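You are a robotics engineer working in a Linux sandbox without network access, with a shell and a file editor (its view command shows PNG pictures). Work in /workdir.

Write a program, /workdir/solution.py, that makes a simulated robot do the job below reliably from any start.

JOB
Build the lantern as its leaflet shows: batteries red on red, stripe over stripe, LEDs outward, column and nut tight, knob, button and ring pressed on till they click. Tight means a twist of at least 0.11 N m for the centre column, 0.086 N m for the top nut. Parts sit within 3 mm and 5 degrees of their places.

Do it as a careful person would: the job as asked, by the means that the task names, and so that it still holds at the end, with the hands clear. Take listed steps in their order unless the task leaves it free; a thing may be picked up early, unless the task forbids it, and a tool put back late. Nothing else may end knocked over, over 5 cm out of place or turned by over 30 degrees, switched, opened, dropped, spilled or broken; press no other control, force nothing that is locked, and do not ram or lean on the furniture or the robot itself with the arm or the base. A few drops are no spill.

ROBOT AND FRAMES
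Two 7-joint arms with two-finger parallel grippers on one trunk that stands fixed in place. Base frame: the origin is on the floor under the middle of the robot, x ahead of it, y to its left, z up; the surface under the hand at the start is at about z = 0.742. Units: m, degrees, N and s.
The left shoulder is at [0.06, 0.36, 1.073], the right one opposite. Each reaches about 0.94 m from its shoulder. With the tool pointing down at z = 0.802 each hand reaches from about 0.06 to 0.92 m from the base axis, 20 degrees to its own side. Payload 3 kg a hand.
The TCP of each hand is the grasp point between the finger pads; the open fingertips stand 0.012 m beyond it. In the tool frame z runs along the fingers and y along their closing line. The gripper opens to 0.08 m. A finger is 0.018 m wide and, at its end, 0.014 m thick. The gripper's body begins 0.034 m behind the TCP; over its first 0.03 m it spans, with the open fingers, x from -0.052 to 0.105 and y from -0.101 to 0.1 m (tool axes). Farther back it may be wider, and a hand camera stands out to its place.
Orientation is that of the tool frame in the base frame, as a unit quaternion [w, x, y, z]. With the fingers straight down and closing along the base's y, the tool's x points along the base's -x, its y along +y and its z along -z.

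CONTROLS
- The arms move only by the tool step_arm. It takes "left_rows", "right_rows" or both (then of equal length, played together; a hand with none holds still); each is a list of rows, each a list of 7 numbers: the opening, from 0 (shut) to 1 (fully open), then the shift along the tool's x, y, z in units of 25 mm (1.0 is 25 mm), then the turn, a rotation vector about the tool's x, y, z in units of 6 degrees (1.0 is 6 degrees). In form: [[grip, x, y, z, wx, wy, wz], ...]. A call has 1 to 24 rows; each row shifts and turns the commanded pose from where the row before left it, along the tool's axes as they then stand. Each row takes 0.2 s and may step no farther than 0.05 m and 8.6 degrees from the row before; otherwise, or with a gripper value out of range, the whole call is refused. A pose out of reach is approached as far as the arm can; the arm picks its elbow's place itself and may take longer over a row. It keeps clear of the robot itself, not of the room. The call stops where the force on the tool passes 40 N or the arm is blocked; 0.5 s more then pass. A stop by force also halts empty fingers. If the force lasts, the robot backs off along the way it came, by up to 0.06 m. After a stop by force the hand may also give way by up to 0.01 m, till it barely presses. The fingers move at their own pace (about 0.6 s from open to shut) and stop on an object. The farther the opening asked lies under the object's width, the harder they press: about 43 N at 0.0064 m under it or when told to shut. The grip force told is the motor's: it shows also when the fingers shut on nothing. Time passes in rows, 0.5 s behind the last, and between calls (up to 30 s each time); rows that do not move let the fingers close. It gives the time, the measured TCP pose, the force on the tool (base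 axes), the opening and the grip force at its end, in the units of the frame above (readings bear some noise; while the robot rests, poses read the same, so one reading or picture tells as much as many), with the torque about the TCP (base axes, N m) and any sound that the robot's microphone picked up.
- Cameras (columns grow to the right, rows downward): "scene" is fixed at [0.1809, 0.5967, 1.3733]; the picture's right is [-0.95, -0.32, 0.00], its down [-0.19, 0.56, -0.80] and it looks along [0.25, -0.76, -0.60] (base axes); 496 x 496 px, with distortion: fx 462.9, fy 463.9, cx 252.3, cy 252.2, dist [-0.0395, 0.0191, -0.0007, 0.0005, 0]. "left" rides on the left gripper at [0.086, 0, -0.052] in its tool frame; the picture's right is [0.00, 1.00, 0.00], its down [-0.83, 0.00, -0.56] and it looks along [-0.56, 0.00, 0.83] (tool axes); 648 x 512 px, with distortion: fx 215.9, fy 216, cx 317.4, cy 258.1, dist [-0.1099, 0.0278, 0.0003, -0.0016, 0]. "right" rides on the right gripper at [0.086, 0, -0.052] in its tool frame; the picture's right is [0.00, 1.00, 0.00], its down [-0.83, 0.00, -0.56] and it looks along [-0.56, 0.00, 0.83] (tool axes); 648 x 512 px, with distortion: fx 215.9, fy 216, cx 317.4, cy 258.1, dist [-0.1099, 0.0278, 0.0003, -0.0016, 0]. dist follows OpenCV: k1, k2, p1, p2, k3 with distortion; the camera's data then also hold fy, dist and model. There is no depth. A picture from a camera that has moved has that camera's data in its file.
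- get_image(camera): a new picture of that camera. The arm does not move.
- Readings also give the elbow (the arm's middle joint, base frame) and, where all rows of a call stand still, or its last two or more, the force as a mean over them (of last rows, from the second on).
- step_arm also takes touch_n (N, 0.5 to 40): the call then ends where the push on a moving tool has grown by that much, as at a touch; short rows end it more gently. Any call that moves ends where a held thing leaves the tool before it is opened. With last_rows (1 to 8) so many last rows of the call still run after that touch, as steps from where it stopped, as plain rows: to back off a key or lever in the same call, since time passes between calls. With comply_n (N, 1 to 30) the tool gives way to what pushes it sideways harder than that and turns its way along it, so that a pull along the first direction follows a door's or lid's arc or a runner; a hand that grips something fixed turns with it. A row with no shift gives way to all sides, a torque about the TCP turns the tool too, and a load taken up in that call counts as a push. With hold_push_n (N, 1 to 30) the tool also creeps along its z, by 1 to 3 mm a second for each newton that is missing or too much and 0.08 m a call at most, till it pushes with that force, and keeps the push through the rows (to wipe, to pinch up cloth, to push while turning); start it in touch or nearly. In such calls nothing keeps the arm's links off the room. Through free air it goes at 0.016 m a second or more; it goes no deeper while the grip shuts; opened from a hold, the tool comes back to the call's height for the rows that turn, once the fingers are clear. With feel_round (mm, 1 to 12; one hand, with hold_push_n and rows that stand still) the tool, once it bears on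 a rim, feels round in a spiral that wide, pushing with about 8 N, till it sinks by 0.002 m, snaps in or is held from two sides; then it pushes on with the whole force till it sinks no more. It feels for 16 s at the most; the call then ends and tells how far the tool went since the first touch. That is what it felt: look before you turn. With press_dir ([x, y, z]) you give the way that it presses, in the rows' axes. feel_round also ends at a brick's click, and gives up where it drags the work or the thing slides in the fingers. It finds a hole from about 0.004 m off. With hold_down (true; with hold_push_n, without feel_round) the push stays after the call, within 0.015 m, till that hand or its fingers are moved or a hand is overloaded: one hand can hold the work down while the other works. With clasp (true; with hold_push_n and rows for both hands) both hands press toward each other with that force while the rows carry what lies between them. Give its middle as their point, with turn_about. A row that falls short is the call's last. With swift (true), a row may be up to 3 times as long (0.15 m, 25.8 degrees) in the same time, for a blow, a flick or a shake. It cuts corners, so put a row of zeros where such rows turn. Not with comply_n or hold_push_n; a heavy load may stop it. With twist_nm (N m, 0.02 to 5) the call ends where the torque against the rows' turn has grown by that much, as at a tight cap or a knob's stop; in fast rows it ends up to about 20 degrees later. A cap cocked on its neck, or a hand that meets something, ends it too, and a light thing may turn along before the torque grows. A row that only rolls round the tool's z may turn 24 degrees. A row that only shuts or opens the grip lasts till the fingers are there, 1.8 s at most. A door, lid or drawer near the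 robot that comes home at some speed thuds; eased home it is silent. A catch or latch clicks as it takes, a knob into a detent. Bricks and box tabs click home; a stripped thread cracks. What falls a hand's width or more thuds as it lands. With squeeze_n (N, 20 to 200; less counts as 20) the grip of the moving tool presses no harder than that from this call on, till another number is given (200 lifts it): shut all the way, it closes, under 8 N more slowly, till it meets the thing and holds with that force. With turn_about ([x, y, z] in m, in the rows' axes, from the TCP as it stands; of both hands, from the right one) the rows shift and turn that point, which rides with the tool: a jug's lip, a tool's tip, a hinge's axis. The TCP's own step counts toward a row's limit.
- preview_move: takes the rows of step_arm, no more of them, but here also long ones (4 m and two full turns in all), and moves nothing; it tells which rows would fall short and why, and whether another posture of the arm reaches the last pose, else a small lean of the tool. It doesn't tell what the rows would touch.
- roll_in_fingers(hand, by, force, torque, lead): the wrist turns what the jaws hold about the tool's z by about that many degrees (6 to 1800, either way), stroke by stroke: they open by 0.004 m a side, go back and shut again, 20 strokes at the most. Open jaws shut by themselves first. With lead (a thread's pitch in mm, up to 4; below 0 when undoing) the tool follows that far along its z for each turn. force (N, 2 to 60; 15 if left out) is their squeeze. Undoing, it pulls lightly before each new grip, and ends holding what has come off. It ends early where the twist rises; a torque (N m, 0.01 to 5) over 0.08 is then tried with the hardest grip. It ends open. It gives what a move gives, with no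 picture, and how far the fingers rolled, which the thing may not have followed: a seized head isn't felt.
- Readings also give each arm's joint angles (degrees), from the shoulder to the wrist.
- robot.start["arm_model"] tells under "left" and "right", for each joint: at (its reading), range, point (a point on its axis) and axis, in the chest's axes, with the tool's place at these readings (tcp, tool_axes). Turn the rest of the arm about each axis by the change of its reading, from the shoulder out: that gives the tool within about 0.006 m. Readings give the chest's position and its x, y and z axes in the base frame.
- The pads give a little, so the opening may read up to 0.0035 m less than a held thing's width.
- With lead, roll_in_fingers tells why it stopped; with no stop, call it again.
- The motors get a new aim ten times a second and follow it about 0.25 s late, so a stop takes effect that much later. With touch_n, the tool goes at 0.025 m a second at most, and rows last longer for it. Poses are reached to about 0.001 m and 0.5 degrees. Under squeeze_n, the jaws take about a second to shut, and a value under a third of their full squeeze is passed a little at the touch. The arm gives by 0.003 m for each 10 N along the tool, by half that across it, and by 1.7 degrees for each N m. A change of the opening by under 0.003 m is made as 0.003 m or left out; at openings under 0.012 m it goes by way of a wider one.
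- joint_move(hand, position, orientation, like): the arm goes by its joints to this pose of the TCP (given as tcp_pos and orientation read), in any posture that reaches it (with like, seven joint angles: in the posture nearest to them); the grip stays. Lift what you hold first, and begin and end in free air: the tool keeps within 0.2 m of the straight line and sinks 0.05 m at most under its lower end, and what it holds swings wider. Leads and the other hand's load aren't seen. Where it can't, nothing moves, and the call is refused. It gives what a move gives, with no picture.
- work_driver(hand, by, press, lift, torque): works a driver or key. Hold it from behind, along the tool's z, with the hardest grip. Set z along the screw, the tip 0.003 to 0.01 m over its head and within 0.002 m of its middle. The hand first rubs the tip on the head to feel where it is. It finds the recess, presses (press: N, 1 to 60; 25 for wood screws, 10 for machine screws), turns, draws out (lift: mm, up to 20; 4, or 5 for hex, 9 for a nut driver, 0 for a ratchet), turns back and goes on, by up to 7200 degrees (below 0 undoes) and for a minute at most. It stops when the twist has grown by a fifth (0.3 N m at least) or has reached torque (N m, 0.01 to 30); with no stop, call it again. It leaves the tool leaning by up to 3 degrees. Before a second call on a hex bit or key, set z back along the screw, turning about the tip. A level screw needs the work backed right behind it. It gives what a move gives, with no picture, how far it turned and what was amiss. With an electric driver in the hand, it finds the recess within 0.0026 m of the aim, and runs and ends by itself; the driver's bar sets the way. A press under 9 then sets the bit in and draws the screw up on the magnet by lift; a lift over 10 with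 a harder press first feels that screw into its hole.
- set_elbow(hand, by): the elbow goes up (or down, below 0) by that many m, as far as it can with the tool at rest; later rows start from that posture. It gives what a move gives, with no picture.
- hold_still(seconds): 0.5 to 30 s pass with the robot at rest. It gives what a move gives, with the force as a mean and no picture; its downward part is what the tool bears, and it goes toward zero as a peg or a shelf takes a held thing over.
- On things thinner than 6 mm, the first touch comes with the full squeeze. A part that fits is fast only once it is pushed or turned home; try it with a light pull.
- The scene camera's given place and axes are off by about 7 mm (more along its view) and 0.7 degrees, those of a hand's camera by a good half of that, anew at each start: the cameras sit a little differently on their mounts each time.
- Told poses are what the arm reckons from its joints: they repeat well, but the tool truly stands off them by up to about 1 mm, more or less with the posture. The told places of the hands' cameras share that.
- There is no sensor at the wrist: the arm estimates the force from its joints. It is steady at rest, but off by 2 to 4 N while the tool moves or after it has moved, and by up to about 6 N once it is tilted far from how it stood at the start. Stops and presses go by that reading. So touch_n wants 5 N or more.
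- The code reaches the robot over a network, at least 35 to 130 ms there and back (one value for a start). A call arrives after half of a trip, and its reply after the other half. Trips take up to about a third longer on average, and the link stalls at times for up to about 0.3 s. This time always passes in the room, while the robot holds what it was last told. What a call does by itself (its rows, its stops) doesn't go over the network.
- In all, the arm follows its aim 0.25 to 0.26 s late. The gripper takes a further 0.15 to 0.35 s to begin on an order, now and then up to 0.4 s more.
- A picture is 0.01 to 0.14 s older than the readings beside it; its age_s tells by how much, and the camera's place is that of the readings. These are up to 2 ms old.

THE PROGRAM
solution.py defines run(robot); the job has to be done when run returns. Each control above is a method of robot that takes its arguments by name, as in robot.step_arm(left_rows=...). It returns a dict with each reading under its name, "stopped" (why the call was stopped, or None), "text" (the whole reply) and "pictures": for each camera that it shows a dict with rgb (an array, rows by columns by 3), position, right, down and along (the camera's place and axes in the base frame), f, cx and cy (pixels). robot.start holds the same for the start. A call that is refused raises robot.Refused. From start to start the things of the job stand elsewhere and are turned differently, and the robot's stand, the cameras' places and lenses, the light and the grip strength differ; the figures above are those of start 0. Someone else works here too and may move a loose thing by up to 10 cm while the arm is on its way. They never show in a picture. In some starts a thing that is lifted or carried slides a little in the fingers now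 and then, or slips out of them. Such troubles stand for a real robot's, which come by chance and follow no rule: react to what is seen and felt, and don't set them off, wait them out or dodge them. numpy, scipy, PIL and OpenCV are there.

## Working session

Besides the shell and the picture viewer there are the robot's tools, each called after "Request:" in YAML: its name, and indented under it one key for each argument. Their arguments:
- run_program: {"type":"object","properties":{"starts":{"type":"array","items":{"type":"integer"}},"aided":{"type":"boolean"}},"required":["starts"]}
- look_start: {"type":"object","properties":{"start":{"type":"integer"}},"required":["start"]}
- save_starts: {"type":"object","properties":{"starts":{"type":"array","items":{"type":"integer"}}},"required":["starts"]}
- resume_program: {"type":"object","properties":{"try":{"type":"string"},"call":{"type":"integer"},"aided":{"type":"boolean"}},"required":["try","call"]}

Start 0 reads:
t: 0.0
left_tcp_pos: [0.4803, 0.064, 1.027]
left_orientation: [0.0, 0.001, 1.0, 0.0]
left_force: [0.0, 0.0, 0.0]
left_torque: [0.0, 0.0, 0.0]
left_gripper_width: 0.0799
left_grasp_force: 0.1
left_joint angles: [29.5, -2.8, 5.6, 128.7, 0.3, 54.1, 34.8]
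left_elbow: [0.114, 0.32, 1.3931]
right_tcp_pos: [0.523, -0.3773, 1.0554]
right_orientation: [-0.001, 0.001, 1.0, 0.0]
right_force: [0.0, 0.0, 0.0]
right_torque: [0.0, 0.0, 0.0]
right_gripper_width: 0.0799
right_grasp_force: 0.0
right_joint angles: [-2.1, -13.3, 0.0, 135.8, 0.0, 57.6, -2.1]
right_elbow: [0.067, -0.36, 1.4]
chest position: [0.0, 0.0001, 1.073]
chest axes: [[1.0, 0.0, 0.0], [0.0, 1.0, 0.0], [0.0, 0.0, 1.0]]
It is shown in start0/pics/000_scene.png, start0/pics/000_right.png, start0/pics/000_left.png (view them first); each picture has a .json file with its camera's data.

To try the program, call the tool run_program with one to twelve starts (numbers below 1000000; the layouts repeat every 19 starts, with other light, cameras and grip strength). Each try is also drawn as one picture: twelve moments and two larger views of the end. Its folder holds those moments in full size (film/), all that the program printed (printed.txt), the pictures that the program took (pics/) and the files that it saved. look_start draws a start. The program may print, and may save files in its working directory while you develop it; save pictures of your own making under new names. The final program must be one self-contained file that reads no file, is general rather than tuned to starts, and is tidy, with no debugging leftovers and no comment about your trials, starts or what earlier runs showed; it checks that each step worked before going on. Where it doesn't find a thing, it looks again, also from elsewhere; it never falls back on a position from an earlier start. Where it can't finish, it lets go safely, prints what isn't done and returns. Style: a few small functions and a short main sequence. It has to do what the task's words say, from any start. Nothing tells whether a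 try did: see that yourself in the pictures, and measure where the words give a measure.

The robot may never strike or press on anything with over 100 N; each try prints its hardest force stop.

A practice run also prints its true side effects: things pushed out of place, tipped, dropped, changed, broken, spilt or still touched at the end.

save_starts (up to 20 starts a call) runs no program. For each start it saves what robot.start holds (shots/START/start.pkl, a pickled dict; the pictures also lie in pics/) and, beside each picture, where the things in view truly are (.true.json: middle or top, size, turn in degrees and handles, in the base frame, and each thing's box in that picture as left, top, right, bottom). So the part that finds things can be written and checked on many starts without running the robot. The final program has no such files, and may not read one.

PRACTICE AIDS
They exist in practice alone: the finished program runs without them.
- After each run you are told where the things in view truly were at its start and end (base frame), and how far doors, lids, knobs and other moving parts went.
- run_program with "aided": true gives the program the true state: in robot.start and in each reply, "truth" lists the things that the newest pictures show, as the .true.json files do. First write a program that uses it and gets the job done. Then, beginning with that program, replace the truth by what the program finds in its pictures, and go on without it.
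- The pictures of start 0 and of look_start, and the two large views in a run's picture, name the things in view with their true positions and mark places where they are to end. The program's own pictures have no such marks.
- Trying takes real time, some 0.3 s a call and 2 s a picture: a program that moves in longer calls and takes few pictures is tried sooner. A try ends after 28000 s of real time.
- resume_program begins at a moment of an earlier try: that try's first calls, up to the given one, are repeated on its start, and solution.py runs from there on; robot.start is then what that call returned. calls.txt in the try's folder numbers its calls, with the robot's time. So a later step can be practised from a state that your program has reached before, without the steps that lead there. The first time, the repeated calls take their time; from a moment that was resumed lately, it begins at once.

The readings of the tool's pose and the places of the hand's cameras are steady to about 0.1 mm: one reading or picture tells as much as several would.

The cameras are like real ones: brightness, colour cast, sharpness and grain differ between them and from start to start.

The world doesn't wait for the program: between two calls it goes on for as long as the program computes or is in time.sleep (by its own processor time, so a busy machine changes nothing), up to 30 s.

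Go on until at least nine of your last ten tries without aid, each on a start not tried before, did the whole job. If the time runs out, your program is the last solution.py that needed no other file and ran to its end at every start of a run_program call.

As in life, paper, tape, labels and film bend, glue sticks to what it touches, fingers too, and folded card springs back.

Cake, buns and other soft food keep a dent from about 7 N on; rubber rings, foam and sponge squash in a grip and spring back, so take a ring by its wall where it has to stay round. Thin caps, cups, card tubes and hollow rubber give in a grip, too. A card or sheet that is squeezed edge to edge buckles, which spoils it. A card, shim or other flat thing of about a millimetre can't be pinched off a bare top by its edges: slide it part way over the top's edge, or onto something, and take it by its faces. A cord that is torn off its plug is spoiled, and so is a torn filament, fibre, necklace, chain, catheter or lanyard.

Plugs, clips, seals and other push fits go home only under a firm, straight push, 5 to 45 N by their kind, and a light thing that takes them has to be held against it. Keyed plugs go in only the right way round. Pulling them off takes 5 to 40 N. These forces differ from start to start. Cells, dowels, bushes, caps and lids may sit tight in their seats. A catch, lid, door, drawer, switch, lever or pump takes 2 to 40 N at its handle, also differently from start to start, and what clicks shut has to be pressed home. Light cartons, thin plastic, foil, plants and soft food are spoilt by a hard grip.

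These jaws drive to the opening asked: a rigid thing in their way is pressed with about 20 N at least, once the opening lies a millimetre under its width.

```bash
cd /workdir; ls -laR . | head -60; nproc; free -g; python3 -c "import numpy, scipy, cv2, PIL; print(numpy.__version__, scipy.__version__, cv2.__version__, PIL.__version__)"; python3 --version
```

```text
.:
total 16
drwxr-xr-x  4 agent agent 4096 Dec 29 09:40 .
drwxr-xr-x 22 root  root  4096 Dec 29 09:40 ..
drwxr-xr-x  2 agent agent 4096 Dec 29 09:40 pics
drwxr-xr-x  3 agent agent 4096 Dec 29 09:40 start0

./pics:
total 8
drwxr-xr-x 2 agent agent 4096 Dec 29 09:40 .
drwxr-xr-x 4 agent agent 4096 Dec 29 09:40 ..

./start0:
total 12
drwxr-xr-x 3 agent agent 4096 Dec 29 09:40 .
drwxr-xr-x 4 agent agent 4096 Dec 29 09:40 ..
drwxr-xr-x 2 agent agent 4096 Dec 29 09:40 pics

./start0/pics:
total 1196
drwxr-xr-x 2 agent agent   4096 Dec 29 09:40 .
drwxr-xr-x 3 agent agent   4096 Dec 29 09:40 ..
-rw-r--r-- 1 agent agent    272 Jan  1  1970 000_left.json
-rw-r--r-- 1 agent agent 398537 Jan  1  1970 000_left.png
-rw-r--r-- 1 agent agent    272 Jan  1  1970 000_right.json
-rw-r--r-- 1 agent agent 448313 Jan  1  1970 000_right.png
-rw-r--r-- 1 agent agent    276 Jan  1  1970 000_scene.json
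-rw-r--r-- 1 agent agent 351096 Jan  1  1970 000_scene.png
2
               total        used        free      shared  buff/cache   available
Mem:               3           0           3           0           0           3
Swap:              0           0           0
2.3.5 1.16.1 4.12.0 12.3.0
Python 3.13.15
```

View /workdir/start0/pics/000_scene.png

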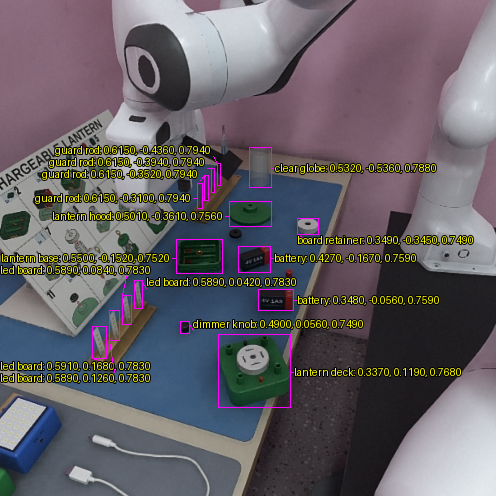

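View /workdir/start0/pics/000_right.png

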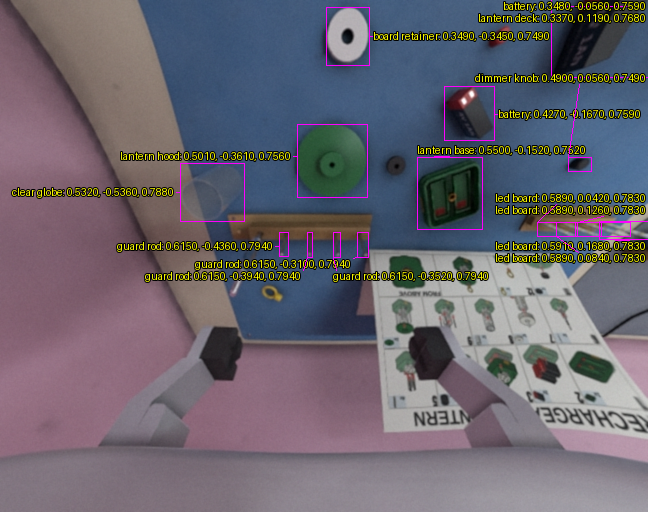

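View /workdir/start0/pics/000_left.png

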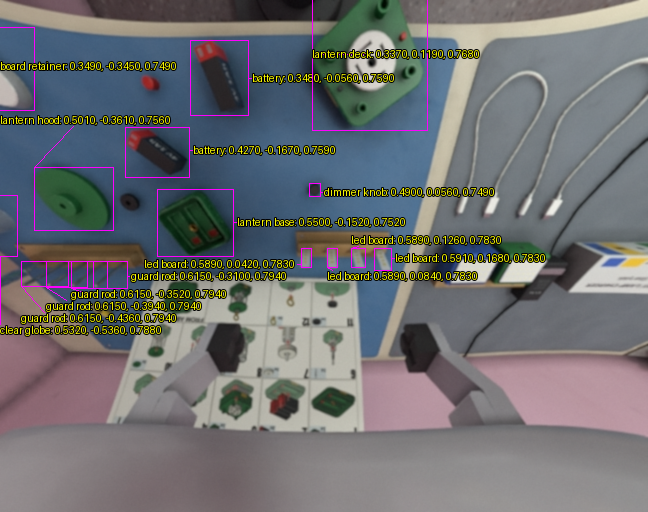

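Request:
save_starts:
  starts: [0,1,2,3,4,5,6,7,8,9,10,11,12,13,14,15,16,17,18]

```text
shots/0: start.pkl, pics/000_scene.true.json, pics/000_right.true.json, pics/000_left.true.json
shots/1: start.pkl, pics/000_scene.true.json, pics/000_right.true.json, pics/000_left.true.json
shots/2: start.pkl, pics/000_scene.true.json, pics/000_right.true.json, pics/000_left.true.json
shots/3: start.pkl, pics/000_scene.true.json, pics/000_right.true.json, pics/000_left.true.json
shots/4: start.pkl, pics/000_scene.true.json, pics/000_right.true.json, pics/000_left.true.json
shots/5: start.pkl, pics/000_scene.true.json, pics/000_right.true.json, pics/000_left.true.json
shots/6: start.pkl, pics/000_scene.true.json, pics/000_right.true.json, pics/000_left.true.json
shots/7: start.pkl, pics/000_scene.true.json, pics/000_right.true.json, pics/000_left.true.json
shots/8: start.pkl, pics/000_scene.true.json, pics/000_right.true.json, pics/000_left.true.json
shots/9: start.pkl, pics/000_scene.true.json, pics/000_right.true.json, pics/000_left.true.json
shots/10: start.pkl, pics/000_scene.true.json, pics/000_right.true.json, pics/000_left.true.json
shots/11: start.pkl, pics/000_scene.true.json, pics/000_right.true.json, pics/000_left.true.json
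shots/12: start.pkl, pics/000_scene.true.json, pics/000_right.true.json, pics/000_left.true.json
shots/13: start.pkl, pics/000_scene.true.json, pics/000_right.true.json, pics/000_left.true.json
shots/14: start.pkl, pics/000_scene.true.json, pics/000_right.true.json, pics/000_left.true.json
shots/15: start.pkl, pics/000_scene.true.json, pics/000_right.true.json, pics/000_left.true.json
shots/16: start.pkl, pics/000_scene.true.json, pics/000_right.true.json, pics/000_left.true.json
shots/17: start.pkl, pics/000_scene.true.json, pics/000_right.true.json, pics/000_left.true.json
shots/18: start.pkl, pics/000_scene.true.json, pics/000_right.true.json, pics/000_left.true.json
```

```bash
cd /workdir; cat start0/pics/*.json; ls -R shots | head -40
```

```text
{"position": [0.394, 0.0641, 1.0785], "right": [0.0014, 1.0, 0.0006], "down": [0.827, -0.0015, 0.5622], "along": [0.5622, -0.0003, -0.827], "f": 215.9, "cx": 317.4, "cy": 258.1, "fy": 216.0, "dist": [-0.1099, 0.0278, 0.0003, -0.0016, 0], "model": "radial", "age_s": 0.015}{"position": [0.436, -0.3768, 1.1064], "right": [0.001, 1.0, 0.0003], "down": [0.8277, -0.001, 0.5611], "along": [0.5611, -0.0003, -0.8277], "f": 215.9, "cx": 317.4, "cy": 258.1, "fy": 216.0, "dist": [-0.1099, 0.0278, 0.0003, -0.0016, 0], "model": "radial", "age_s": 0.02}{"position": [0.1809, 0.5967, 1.3733], "right": [-0.9483, -0.3173, 0.0], "down": [-0.189, 0.5649, -0.8032], "along": [0.2549, -0.7617, -0.5957], "f": 462.9, "cx": 252.3, "cy": 252.2, "fy": 463.9, "dist": [-0.0395, 0.0191, -0.0007, 0.0005, 0], "model": "radial", "age_s": 0.04}shots:
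0
1
10
11
12
13
14
15
16
17
18
2
3
4
5
6
7
8
9

shots/0:
pics
start.pkl

shots/0/pics:
000_left.json
000_left.png
000_left.true.json
000_right.json
000_right.png
000_right.true.json
000_scene.json
000_scene.png
000_scene.true.json

shots/1:
pics
start.pkl
```

```bash
cd /workdir; cat shots/0/pics/000_scene.true.json; echo; cat shots/0/pics/000_right.true.json; echo; python3 -c "
import pickle
d=pickle.load(open('shots/0/start.pkl','rb'))
for k,v in d.items():
    if k=='pictures':
        for c,p in v.items(): print(c,{a:(b if a!='rgb' else b.shape) for a,b in p.items()})
    else: print(k,repr(v))
"
```

```text
{"time_s": 0.0, "things": [{"name": "lantern base", "centre": [0.55, -0.152, 0.752], "size": [0.1, 0.1, 0.02], "yaw": 22.0, "tilt": 0, "foot_top_z": [0.742, 0.762], "box": [176, 239, 222, 273]}, {"name": "battery", "centre": [0.348, -0.056, 0.759], "size": [0.065, 0.022, 0.035], "yaw": -165.0, "tilt": 0, "foot_top_z": [0.742, 0.777], "box": [258, 289, 293, 310]}, {"name": "battery", "centre": [0.427, -0.167, 0.759], "size": [0.065, 0.022, 0.035], "yaw": -133.0, "tilt": 0, "foot_top_z": [0.742, 0.777], "box": [238, 246, 270, 272]}, {"name": "lantern deck", "centre": [0.337, 0.119, 0.768], "size": [0.1, 0.1, 0.052], "yaw": 37.0, "tilt": 0, "foot_top_z": [0.742, 0.794], "box": [218, 334, 290, 407]}, {"name": "led board", "centre": [0.591, 0.168, 0.783], "size": [0.014, 0.002, 0.07], "yaw": -90.0, "tilt": 2, "foot_top_z": [0.748, 0.818], "box": [92, 326, 106, 358]}, {"name": "led board", "centre": [0.589, 0.126, 0.783], "size": [0.014, 0.002, 0.07], "yaw": -90.0, "tilt": 2, "foot_top_z": [0.748, 0.818], "box": [109, 310, 119, 340]}, {"name": "led board", "centre": [0.589, 0.084, 0.783], "size": [0.014, 0.002, 0.07], "yaw": -90.0, "tilt": 2, "foot_top_z": [0.748, 0.818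], "box": [122, 295, 131, 324]}, {"name": "led board", "centre": [0.589, 0.042, 0.783], "size": [0.014, 0.002, 0.07], "yaw": -90.0, "tilt": 2, "foot_top_z": [0.748, 0.818], "box": [134, 280, 142, 308]}, {"name": "guard rod", "centre": [0.615, -0.31, 0.794], "size": [0.006, 0.006, 0.091], "yaw": -90.0, "tilt": 0, "foot_top_z": [0.748, 0.839], "box": [197, 183, 202, 208]}, {"name": "guard rod", "centre": [0.615, -0.352, 0.794], "size": [0.006, 0.006, 0.091], "yaw": -90.0, "tilt": 0, "foot_top_z": [0.748, 0.839], "box": [204, 175, 208, 200]}, {"name": "guard rod", "centre": [0.615, -0.394, 0.794], "size": [0.006, 0.006, 0.091], "yaw": -90.0, "tilt": 0, "foot_top_z": [0.748, 0.839], "box": [211, 168, 214, 192]}, {"name": "guard rod", "centre": [0.615, -0.436, 0.794], "size": [0.006, 0.006, 0.091], "yaw": -90.0, "tilt": 0, "foot_top_z": [0.748, 0.839], "box": [217, 163, 220, 185]}, {"name": "board retainer", "centre": [0.349, -0.345, 0.749], "size": [0.05, 0.05, 0.014], "yaw": 29.0, "tilt": 0, "foot_top_z": [0.742, 0.756], "box": [297, 218, 318, 234]}, {"name": "clear globe", "centre": [0.532, -0.536, 0.788], "size": [0.058, 0.058, 0.092], "yaw": 29.0, "tilt": 0, "foot_top_z": [0.742, 0.834], "box": [249, 147, 271, 187]}, {"name": "lantern hood", "centre": [0.501, -0.361, 0.756], "size": [0.108, 0.108, 0.028], "yaw": -159.0, "tilt": 0, "foot_top_z": [0.742, 0.77], "box": [229, 201, 271, 226]}, {"name": "dimmer knob", "centre": [0.49, 0.056, 0.749], "size": [0.017, 0.017, 0.014], "yaw": -153.0, "tilt": 0, "foot_top_z": [0.742, 0.756], "box": [180, 321, 189, 333]}]}
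{"time_s": 0.0, "things": [{"name": "lantern base", "centre": [0.55, -0.152, 0.752], "size": [0.1, 0.1, 0.02], "yaw": 22.0, "tilt": 0, "foot_top_z": [0.742, 0.762], "box": [417, 157, 482, 229]}, {"name": "battery", "centre": [0.348, -0.056, 0.759], "size": [0.065, 0.022, 0.035], "yaw": -165.0, "tilt": 0, "foot_top_z": [0.742, 0.777], "box": [551, -83, 706, 77]}, {"name": "battery", "centre": [0.427, -0.167, 0.759], "size": [0.065, 0.022, 0.035], "yaw": -133.0, "tilt": 0, "foot_top_z": [0.742, 0.777], "box": [444, 86, 494, 140]}, {"name": "lantern deck", "centre": [0.337, 0.119, 0.768], "size": [0.1, 0.1, 0.052], "yaw": 37.0, "tilt": 0, "foot_top_z": [0.742, 0.794], "box": [692, -98, 837, 77]}, {"name": "led board", "centre": [0.591, 0.168, 0.783], "size": [0.014, 0.002, 0.07], "yaw": -90.0, "tilt": 2, "foot_top_z": [0.748, 0.818], "box": [599, 221, 660, 239]}, {"name": "led board", "centre": [0.589, 0.126, 0.783], "size": [0.014, 0.002, 0.07], "yaw": -90.0, "tilt": 2, "foot_top_z": [0.748, 0.818], "box": [577, 222, 630, 236]}, {"name": "led board", "centre": [0.589, 0.084, 0.783], "size": [0.014, 0.002, 0.07], "yaw": -90.0, "tilt": 2, "foot_top_z": [0.748, 0.818], "box": [556, 222, 601, 236]}, {"name": "led board", "centre": [0.589, 0.042, 0.783], "size": [0.014, 0.002, 0.07], "yaw": -90.0, "tilt": 2, "foot_top_z": [0.748, 0.818], "box": [537, 222, 575, 236]}, {"name": "guard rod", "centre": [0.615, -0.31, 0.794], "size": [0.006, 0.006, 0.091], "yaw": -90.0, "tilt": 0, "foot_top_z": [0.748, 0.839], "box": [357, 232, 368, 257]}, {"name": "guard rod", "centre": [0.615, -0.352, 0.794], "size": [0.006, 0.006, 0.091], "yaw": -90.0, "tilt": 0, "foot_top_z": [0.748, 0.839], "box": [333, 232, 340, 257]}, {"name": "guard rod", "centre": [0.615, -0.394, 0.794], "size": [0.006, 0.006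, 0.091], "yaw": -90.0, "tilt": 0, "foot_top_z": [0.748, 0.839], "box": [307, 232, 312, 257]}, {"name": "guard rod", "centre": [0.615, -0.436, 0.794], "size": [0.006, 0.006, 0.091], "yaw": -90.0, "tilt": 0, "foot_top_z": [0.748, 0.839], "box": [279, 232, 288, 256]}, {"name": "board retainer", "centre": [0.349, -0.345, 0.749], "size": [0.05, 0.05, 0.014], "yaw": 29.0, "tilt": 0, "foot_top_z": [0.742, 0.756], "box": [326, 7, 369, 65]}, {"name": "clear globe", "centre": [0.532, -0.536, 0.788], "size": [0.058, 0.058, 0.092], "yaw": 29.0, "tilt": 0, "foot_top_z": [0.742, 0.834], "box": [180, 163, 244, 221]}, {"name": "lantern hood", "centre": [0.501, -0.361, 0.756], "size": [0.108, 0.108, 0.028], "yaw": -159.0, "tilt": 0, "foot_top_z": [0.742, 0.77], "box": [297, 124, 367, 197]}, {"name": "dimmer knob", "centre": [0.49, 0.056, 0.749], "size": [0.017, 0.017, 0.014], "yaw": -153.0, "tilt": 0, "foot_top_z": [0.742, 0.756], "box": [568, 157, 591, 171]}]}
stopped None
text 't: 0.0\nleft_tcp_pos: [0.4803, 0.064, 1.027]\nleft_orientation: [0.0, 0.001, 1.0, 0.0]\nleft_force: [0.0, 0.0, 0.0]\nleft_torque: [0.0, 0.0, 0.0]\nleft_gripper_width: 0.0799\nleft_grasp_force: 0.1\nleft_joint angles: [29.5, -2.8, 5.6, 128.7, 0.3, 54.1, 34.8]\nleft_elbow: [0.114, 0.32, 1.3931]\nright_tcp_pos: [0.523, -0.3773, 1.0554]\nright_orientation: [-0.001, 0.001, 1.0, 0.0]\nright_force: [0.0, 0.0, 0.0]\nright_torque: [0.0, 0.0, 0.0]\nright_gripper_width: 0.0799\nright_grasp_force: 0.0\nright_joint angles: [-2.1, -13.3, 0.0, 135.8, 0.0, 57.6, -2.1]\nright_elbow: [0.067, -0.36, 1.4]\nchest position: [0.0, 0.0001, 1.073]\nchest axes: [[1.0, 0.0, 0.0], [0.0, 1.0, 0.0], [0.0, 0.0, 1.0]]'
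t 0.0
left_tcp_pos [0.4803, 0.064, 1.027]
left_orientation [0.0, 0.001, 1.0, 0.0]
left_force [0.0, 0.0, 0.0]
left_torque [0.0, 0.0, 0.0]
left_gripper_width 0.0799
left_grasp_force 0.1
left_joint angles [29.5, -2.8, 5.6, 128.7, 0.3, 54.1, 34.8]
left_elbow [0.114, 0.32, 1.3931]
right_tcp_pos [0.523, -0.3773, 1.0554]
right_orientation [-0.001, 0.001, 1.0, 0.0]
right_force [0.0, 0.0, 0.0]
right_torque [0.0, 0.0, 0.0]
right_gripper_width 0.0799
right_grasp_force 0.0
right_joint angles [-2.1, -13.3, 0.0, 135.8, 0.0, 57.6, -2.1]
right_elbow [0.067, -0.36, 1.4]
chest position [0.0, 0.0001, 1.073]
chest axes [[1.0, 0.0, 0.0], [0.0, 1.0, 0.0], [0.0, 0.0, 1.0]]
scene {'position': array([0.1809, 0.5967, 1.3733]), 'right': array([-0.9483, -0.3173,  0.    ]), 'down': array([-0.189 ,  0.5649, -0.8032]), 'along': array([ 0.2549, -0.7617, -0.5957]), 'f': 462.9, 'cx': 252.3, 'cy': 252.2, 'fy': 463.9, 'dist': array([-0.0395,  0.0191, -0.0007,  0.0005,  0.    ]), 'model': 'radial', 'age_s': 0.04, 'rgb': (496, 496, 3)}
right {'position': array([ 0.436 , -0.3768,  1.1064]), 'right': array([1.e-03, 1.e+00, 3.e-04]), 'down': array([ 0.8277, -0.001 ,  0.5611]), 'along': array([ 5.611e-01, -3.000e-04, -8.277e-01]), 'f': 215.9, 'cx': 317.4, 'cy': 258.1, 'fy': 216.0, 'dist': array([-0.1099,  0.0278,  0.0003, -0.0016,  0.    ]), 'model': 'radial', 'age_s': 0.02, 'rgb': (512, 648, 3)}
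left {'position': array([0.394 , 0.0641, 1.0785]), 'right': array([1.4e-03, 1.0e+00, 6.0e-04]), 'down': array([ 0.827 , -0.0015,  0.5622]), 'along': array([ 5.622e-01, -3.000e-04, -8.270e-01]), 'f': 215.9, 'cx': 317.4, 'cy': 258.1, 'fy': 216.0, 'dist': array([-0.1099,  0.0278,  0.0003, -0.0016,  0.    ]), 'model': 'radial', 'age_s': 0.015, 'rgb': (512, 648, 3)}
arm_model {'left': {'at': [29.48, -2.83, 5.61, 128.75, 0.33, 54.09, 34.81], 'range': [[-164.0, 164.0], [-99.0, 99.0], [-164.0, 164.0], [6.0, 174.0], [-164.0, 164.0], [-33.0, 179.0], [-209.0, 119.0]], 'point': [[0.06, 0.36, 0.0], [0.06, 0.36, 0.0], [0.0464, 0.3677, 0.3156], [0.1138, 0.3203, 0.3197], [0.4083, 0.1144, 0.1611], [0.4083, 0.1144, 0.1611], [0.4805, 0.0641, 0.0541]], 'axis': [[0.0, 0.0, -1.0], [0.4922, 0.8705, 0.0], [0.043, -0.0243, -0.9988], [0.5748, 0.8183, 0.0048], [-0.6642, 0.4631, 0.5868], [0.5721, 0.8202, 0.0002], [0.0002, -0.0004, 1.0]], 'slides': [False, False, False, False, False, False, False], 'tcp': [0.4804, 0.0641, -0.0459], 'tool_axes': [[-1.0, 0.0015, 0.0002], [0.0015, 1.0, 0.0004], [-0.0002, 0.0004, -1.0]]}, 'right': {'at': [-2.13, -13.33, -0.01, 135.84, 0.03, 57.57, -2.07], 'range': [[-164.0, 164.0], [-99.0, 99.0], [-164.0, 164.0], [6.0, 174.0], [-164.0, 164.0], [-33.0, 179.0], [-209.0, 119.0]], 'point': [[0.06, -0.36, 0.0], [0.06, -0.36, 0.0], [-0.0128, -0.3573, 0.3075], [0.0674, -0.3603, 0.3265], [0.4353, -0.374, 0.1897], [0.4353, -0.374, 0.1897], [0.5231, -0.3773, 0.0826]], 'axis': [[0.0, 0.0, 1.0], [0.0372, 0.9993, 0.0], [-0.2305, 0.0086, 0.973], [0.0373, 0.9993, 0.0], [0.8428, -0.0315, -0.5373], [0.0376, 0.9993, 0.0005], [-0.0013, 0.0005, -1.0]], 'slides': [False, False, False, False, False, False, False], 'tcp': [0.523, -0.3772, -0.0174], 'tool_axes': [[-1.0, 0.0016, 0.0013], [0.0016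, 1.0, 0.0005], [-0.0013, 0.0005, -1.0]]}}
```

Request:
look_start:
  start: 1

```text
t: 0.0
left_tcp_pos: [0.623, 0.2166, 1.0847]
left_orientation: [0.0, 0.0, 1.0, 0.0]
left_force: [0.0, 0.0, 0.0]
left_torque: [0.0, 0.0, 0.0]
left_gripper_width: 0.08
left_grasp_force: 0.1
left_joint angles: [9.0, 5.1, 5.5, 110.1, -0.5, 64.9, 14.6]
left_elbow: [0.1669, 0.3351, 1.3799]
right_tcp_pos: [0.5459, -0.1959, 1.0654]
right_orientation: [0.001, -0.001, 1.0, 0.0]
right_force: [0.0, 0.0, 0.0]
right_torque: [0.0, 0.0, 0.0]
right_gripper_width: 0.08
right_grasp_force: 0.0
right_joint angles: [13.2, -5.5, 5.3, 125.9, 0.6, 59.6, 18.2]
right_elbow: [0.1081, -0.341, 1.3951]
chest position: [-0.0001, -0.0, 1.073]
chest axes: [[1.0, -0.0002, 0.0], [0.0002, 1.0, 0.0], [0.0, 0.0, 1.0]]
pictures: runs/002_start1/pics/000_scene.png, runs/002_start1/pics/000_right.png, runs/002_start1/pics/000_left.png
```

```bash
cd /workdir; mkdir -p tmp; python3 -c "
from PIL import Image
W=Image.new('RGB',(496*4,496*2))
for i in range(8):
    W.paste(Image.open(f'shots/{i+1}/pics/000_scene.png'),((i%4)*496,(i//4)*496))
W.save('tmp/a.png')
"
python3 -c "
import json,glob
for s in range(19):
    d={}
    for c in ['scene','left','right']:
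        for t in json.load(open(f'shots/{s}/pics/000_{c}.true.json'))['things']:
            d[(t['name'],tuple(t['centre']))]=t
    print('--',s)
    for k,t in sorted(d.items()):
        print('  ',t['name'],t['centre'],t['size'],t['yaw'],t['tilt'],t['foot_top_z'],{a:b for a,b in t.items() if a not in ('name','centre','size','yaw','tilt','foot_top_z','box')} or '')
" | head -120
```

```text
-- 0
   battery [0.348, -0.056, 0.759] [0.065, 0.022, 0.035] -165.0 0 [0.742, 0.777] 
   battery [0.427, -0.167, 0.759] [0.065, 0.022, 0.035] -133.0 0 [0.742, 0.777] 
   board retainer [0.349, -0.345, 0.749] [0.05, 0.05, 0.014] 29.0 0 [0.742, 0.756] 
   clear globe [0.532, -0.536, 0.788] [0.058, 0.058, 0.092] 29.0 0 [0.742, 0.834] 
   dimmer knob [0.49, 0.056, 0.749] [0.017, 0.017, 0.014] -153.0 0 [0.742, 0.756] 
   guard rod [0.615, -0.436, 0.794] [0.006, 0.006, 0.091] -90.0 0 [0.748, 0.839] 
   guard rod [0.615, -0.394, 0.794] [0.006, 0.006, 0.091] -90.0 0 [0.748, 0.839] 
   guard rod [0.615, -0.352, 0.794] [0.006, 0.006, 0.091] -90.0 0 [0.748, 0.839] 
   guard rod [0.615, -0.31, 0.794] [0.006, 0.006, 0.091] -90.0 0 [0.748, 0.839] 
   lantern base [0.55, -0.152, 0.752] [0.1, 0.1, 0.02] 22.0 0 [0.742, 0.762] 
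   lantern deck [0.337, 0.119, 0.768] [0.1, 0.1, 0.052] 37.0 0 [0.742, 0.794] 
   lantern hood [0.501, -0.361, 0.756] [0.108, 0.108, 0.028] -159.0 0 [0.742, 0.77] 
   led board [0.589, 0.042, 0.783] [0.014, 0.002, 0.07] -90.0 2 [0.748, 0.818] 
   led board [0.589, 0.084, 0.783] [0.014, 0.002, 0.07] -90.0 2 [0.748, 0.818] 
   led board [0.589, 0.126, 0.783] [0.014, 0.002, 0.07] -90.0 2 [0.748, 0.818] 
   led board [0.591, 0.168, 0.783] [0.014, 0.002, 0.07] -90.0 2 [0.748, 0.818] 
-- 1
   battery [0.507, 0.183, 0.759] [0.065, 0.022, 0.035] -114.0 0 [0.742, 0.777] 
   battery [0.533, 0.0, 0.759] [0.065, 0.022, 0.035] -86.0 0 [0.742, 0.777] 
   board retainer [0.598, -0.129, 0.749] [0.05, 0.05, 0.014] 92.0 0 [0.742, 0.756] 
   clear globe [0.518, -0.262, 0.788] [0.058, 0.058, 0.092] 2.0 0 [0.742, 0.834] 
   dimmer knob [0.443, 0.107, 0.749] [0.017, 0.017, 0.014] 150.0 0 [0.742, 0.756] 
   guard rod [0.715, -0.286, 0.794] [0.006, 0.006, 0.091] -90.0 0 [0.748, 0.839] 
   guard rod [0.715, -0.244, 0.794] [0.006, 0.006, 0.091] -90.0 0 [0.748, 0.839] 
   guard rod [0.715, -0.202, 0.794] [0.006, 0.006, 0.091] -90.0 0 [0.748, 0.839] 
   guard rod [0.715, -0.16, 0.794] [0.006, 0.006, 0.091] -90.0 0 [0.748, 0.839] 
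   lantern base [0.658, 0.023, 0.752] [0.1, 0.1, 0.02] -101.0 0 [0.742, 0.762] 
   lantern deck [0.782, 0.249, 0.768] [0.1, 0.1, 0.052] -69.0 0 [0.742, 0.794] 
   lantern hood [0.633, -0.259, 0.756] [0.108, 0.108, 0.028] 89.0 0 [0.742, 0.77] 
   led board [0.689, 0.192, 0.783] [0.014, 0.002, 0.07] -90.0 2 [0.748, 0.818] 
   led board [0.689, 0.234, 0.783] [0.014, 0.002, 0.07] -90.0 2 [0.748, 0.818] 
   led board [0.689, 0.276, 0.783] [0.014, 0.002, 0.07] -90.0 2 [0.748, 0.818] 
   led board [0.691, 0.318, 0.783] [0.014, 0.002, 0.07] -90.0 2 [0.748, 0.818] 
-- 2
   battery [0.373, 0.167, 0.759] [0.065, 0.022, 0.035] 58.0 0 [0.742, 0.777] 
   battery [0.657, 0.281, 0.759] [0.065, 0.022, 0.035] -91.0 0 [0.742, 0.777] 
   board retainer [0.568, 0.185, 0.749] [0.05, 0.05, 0.014] -175.0 0 [0.742, 0.756] 
   clear globe [0.385, -0.036, 0.788] [0.058, 0.058, 0.092] -101.0 0 [0.742, 0.834] 
   dimmer knob [0.688, 0.35, 0.749] [0.017, 0.017, 0.014] 12.0 0 [0.742, 0.756] 
   guard rod [0.615, -0.236, 0.794] [0.006, 0.006, 0.091] -90.0 0 [0.748, 0.839] 
   guard rod [0.615, -0.194, 0.794] [0.006, 0.006, 0.091] -90.0 0 [0.748, 0.839] 
   guard rod [0.615, -0.152, 0.794] [0.006, 0.006, 0.091] -90.0 0 [0.748, 0.839] 
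   guard rod [0.615, -0.11, 0.794] [0.006, 0.006, 0.091] -90.0 0 [0.748, 0.839] 
   lantern base [0.542, 0.048, 0.752] [0.1, 0.1, 0.02] -174.0 0 [0.742, 0.762] 
   lantern deck [0.475, 0.336, 0.768] [0.1, 0.1, 0.052] 22.0 0 [0.742, 0.794] 
   lantern hood [0.391, -0.298, 0.756] [0.108, 0.108, 0.028] 105.0 0 [0.742, 0.77] 
   led board [0.589, 0.242, 0.783] [0.014, 0.002, 0.07] -90.0 2 [0.748, 0.818] 
   led board [0.589, 0.284, 0.783] [0.014, 0.002, 0.07] -90.0 2 [0.748, 0.818] 
   led board [0.589, 0.326, 0.783] [0.014, 0.002, 0.07] -90.0 2 [0.748, 0.818] 
   led board [0.591, 0.368, 0.783] [0.014, 0.002, 0.07] -90.0 2 [0.748, 0.818] 
-- 3
   battery [0.394, 0.366, 0.759] [0.065, 0.022, 0.035] -92.0 0 [0.742, 0.777] 
   battery [0.6, 0.294, 0.759] [0.065, 0.022, 0.035] -109.0 0 [0.742, 0.777] 
   board retainer [0.455, -0.24, 0.749] [0.05, 0.05, 0.014] -167.0 0 [0.742, 0.756] 
   clear globe [0.478, -0.136, 0.788] [0.058, 0.058, 0.092] 70.0 0 [0.742, 0.834] 
   guard rod [0.565, -0.236, 0.794] [0.006, 0.006, 0.091] -90.0 0 [0.748, 0.839] 
   guard rod [0.565, -0.194, 0.794] [0.006, 0.006, 0.091] -90.0 0 [0.748, 0.839] 
   guard rod [0.565, -0.152, 0.794] [0.006, 0.006, 0.091] -90.0 0 [0.748, 0.839] 
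   guard rod [0.565, -0.11, 0.794] [0.006, 0.006, 0.091] -90.0 0 [0.748, 0.839] 
   lantern base [0.537, -0.002, 0.752] [0.1, 0.1, 0.02] -94.0 0 [0.742, 0.762] 
   lantern deck [0.403, 0.192, 0.768] [0.1, 0.1, 0.052] 103.0 0 [0.742, 0.794] 
   lantern hood [0.306, -0.376, 0.756] [0.108, 0.108, 0.028] 146.0 0 [0.742, 0.77] 
   led board [0.539, 0.242, 0.783] [0.014, 0.002, 0.07] -90.0 2 [0.748, 0.818] 
   led board [0.539, 0.284, 0.783] [0.014, 0.002, 0.07] -90.0 2 [0.748, 0.818] 
   led board [0.539, 0.326, 0.783] [0.014, 0.002, 0.07] -90.0 2 [0.748, 0.818] 
   led board [0.541, 0.368, 0.783] [0.014, 0.002, 0.07] -90.0 2 [0.748, 0.818] 
   switch button [0.594, 0.37, 0.749] [0.014, 0.014, 0.014] -94.0 0 [0.742, 0.756] 
-- 4
   battery [0.437, -0.282, 0.759] [0.065, 0.022, 0.035] 40.0 0 [0.742, 0.777] 
   battery [0.533, 0.234, 0.759] [0.065, 0.022, 0.035] 112.0 0 [0.742, 0.777] 
   board retainer [0.509, -0.21, 0.749] [0.05, 0.05, 0.014] 6.0 0 [0.742, 0.756] 
   clear globe [0.347, -0.197, 0.788] [0.058, 0.058, 0.092] 22.0 0 [0.742, 0.834] 
   dimmer knob [0.498, -0.278, 0.749] [0.017, 0.017, 0.014] 103.0 0 [0.742, 0.756] 
   guard rod [0.615, -0.386, 0.794] [0.006, 0.006, 0.091] -90.0 0 [0.748, 0.839] 
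   guard rod [0.615, -0.344, 0.794] [0.006, 0.006, 0.091] -90.0 0 [0.748, 0.839] 
   guard rod [0.615, -0.302, 0.794] [0.006, 0.006, 0.091] -90.0 0 [0.748, 0.839] 
   guard rod [0.615, -0.26, 0.794] [0.006, 0.006, 0.091] -90.0 0 [0.748, 0.839] 
   lantern base [0.608, -0.124, 0.752] [0.1, 0.1, 0.02] -2.0 0 [0.742, 0.762] 
   lantern deck [0.415, 0.088, 0.768] [0.1, 0.1, 0.052] -37.0 0 [0.742, 0.794] 
   lantern hood [0.507, -0.543, 0.756] [0.108, 0.108, 0.028] 102.0 0 [0.742, 0.77] 
   led board [0.589, 0.092, 0.783] [0.014, 0.002, 0.07] -90.0 2 [0.748, 0.818] 
   led board [0.589, 0.134, 0.783] [0.014, 0.002, 0.07] -90.0 2 [0.748, 0.818] 
   led board [0.589, 0.176, 0.783] [0.014, 0.002, 0.07] -90.0 2 [0.748, 0.818] 
   led board [0.591, 0.218, 0.783] [0.014, 0.002, 0.07] -90.0 2 [0.748, 0.818] 
-- 5
   battery [0.487, 0.315, 0.759] [0.065, 0.022, 0.035] -52.0 0 [0.742, 0.777] 
   battery [0.66, -0.028, 0.759] [0.065, 0.022, 0.035] 9.0 0 [0.742, 0.777] 
   board retainer [0.583, -0.326, 0.749] [0.05, 0.05, 0.014] -125.0 0 [0.742, 0.756] 
   clear globe [0.56, 0.017, 0.788] [0.058, 0.058, 0.092] -141.0 0 [0.742, 0.834] 
   dimmer knob [0.456, 0.046, 0.749] [0.017, 0.017, 0.014] -85.0 0 [0.742, 0.756] 
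   guard rod [0.665, -0.286, 0.794] [0.006, 0.006, 0.091] -90.0 0 [0.748, 0.839] 
   guard rod [0.665, -0.244, 0.794] [0.006, 0.006, 0.091] -90.0 0 [0.748, 0.839] 
   guard rod [0.665, -0.202, 0.794] [0.006, 0.006, 0.091] -90.0 0 [0.748, 0.839] 
   guard rod [0.665, -0.16, 0.794] [0.006, 0.006, 0.091] -90.0 0 [0.748, 0.839] 
   lantern base [0.572, -0.14, 0.752] [0.1, 0.1, 0.02] 79.0 0 [0.742, 0.762] 
   lantern deck [0.533, 0.166, 0.768] [0.1, 0.1, 0.052] -168.0 0 [0.742, 0.794] 
   lantern hood [0.452, -0.355, 0.756] [0.108, 0.108, 0.028] 115.0 0 [0.742, 0.77] 
   led board [0.639, 0.192, 0.783] [0.014, 0.002, 0.07] -90.0 2 [0.748, 0.818] 
   led board [0.639, 0.234, 0.783] [0.014, 0.002, 0.07] -90.0 2 [0.748, 0.818] 
   led board [0.639, 0.276, 0.783] [0.014, 0.002, 0.07] -90.0 2 [0.748, 0.818] 
   led board [0.641, 0.318, 0.783] [0.014, 0.002, 0.07] -90.0 2 [0.748, 0.818] 
-- 6
   battery [0.319, 0.088, 0.759] [0.065, 0.022, 0.035] -118.0 0 [0.742, 0.777] 
   battery [0.442, 0.045, 0.759] [0.065, 0.022, 0.035] 8.0 0 [0.742, 0.777] 
   board retainer [0.496, -0.054, 0.749] [0.05, 0.05, 0.014] 85.0 0 [0.742, 0.756] 
   clear globe [0.392, -0.16, 0.788] [0.058, 0.058, 0.092] -157.0 0 [0.742, 0.834] 
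   dimmer knob [0.436, 0.097, 0.749] [0.017, 0.017, 0.014] 47.0 0 [0.742, 0.756] 
   guard rod [0.565, -0.236, 0.794] [0.006, 0.006, 0.091] -90.0 0 [0.748, 0.839] 
   guard rod [0.565, -0.194, 0.794] [0.006, 0.006, 0.091] -90.0 0 [0.748, 0.839] 
   guard rod [0.565, -0.152, 0.794] [0.006, 0.006, 0.091] -90.0 0 [0.748, 0.839] 
   guard rod [0.565, -0.11, 0.794] [0.006, 0.006, 0.091] -90.0 0 [0.748, 0.839] 
   lantern base [0.568, 0.074, 0.752] [0.1, 0.1, 0.02] 123.0 0 [0.742, 0.762] 
   lantern deck [0.343, 0.33, 0.768] [0.1, 0.1, 0.052] -24.0 0 [0.742, 0.794] 
   lantern hood [0.339, -0.334, 0.756] [0.108, 0.108, 0.028] 37.0 0 [0.742, 0.77] 
   led board [0.539, 0.242, 0.783] [0.014, 0.002, 0.07] -90.0 2 [0.748, 0.818] 
   led board [0.539, 0.284, 0.783] [0.014, 0.002, 0.07] -90.0 2 [0.748, 0.818] 
   led board [0.539, 0.326, 0.783] [0.014, 0.002, 0.07] -90.0 2 [0.748, 0.818] 
   led board [0.541, 0.368, 0.783] [0.014, 0.002, 0.07] -90.0 2 [0.748, 0.818] 
-- 7Traceback (most recent call last):
  File "<string>", line 10, in <module>
    print('  ',t['name'],t['centre'],t['size'],t['yaw'],t['tilt'],t['foot_top_z'],{a:b for a,b in t.items() if a not in ('name','centre','size','yaw','tilt','foot_top_z','box')} or '')
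    ~~~~~^^^^^^^^^^^^^^^^^^^^^^^^^^^^^^^^^^^^^^^^^^^^^^^^^^^^^^^^^^^^^^^^^^^^^^^^^^^^^^^^^^^^^^^^^^^^^^^^^^^^^^^^^^^^^^^^^^^^^^^^^^^^^^^^^^^^^^^^^^^^^^^^^^^^^^^^^^^^^^^^^^^^^^^^^^^^^^^
BrokenPipeError: [Errno 32] Broken pipe
```

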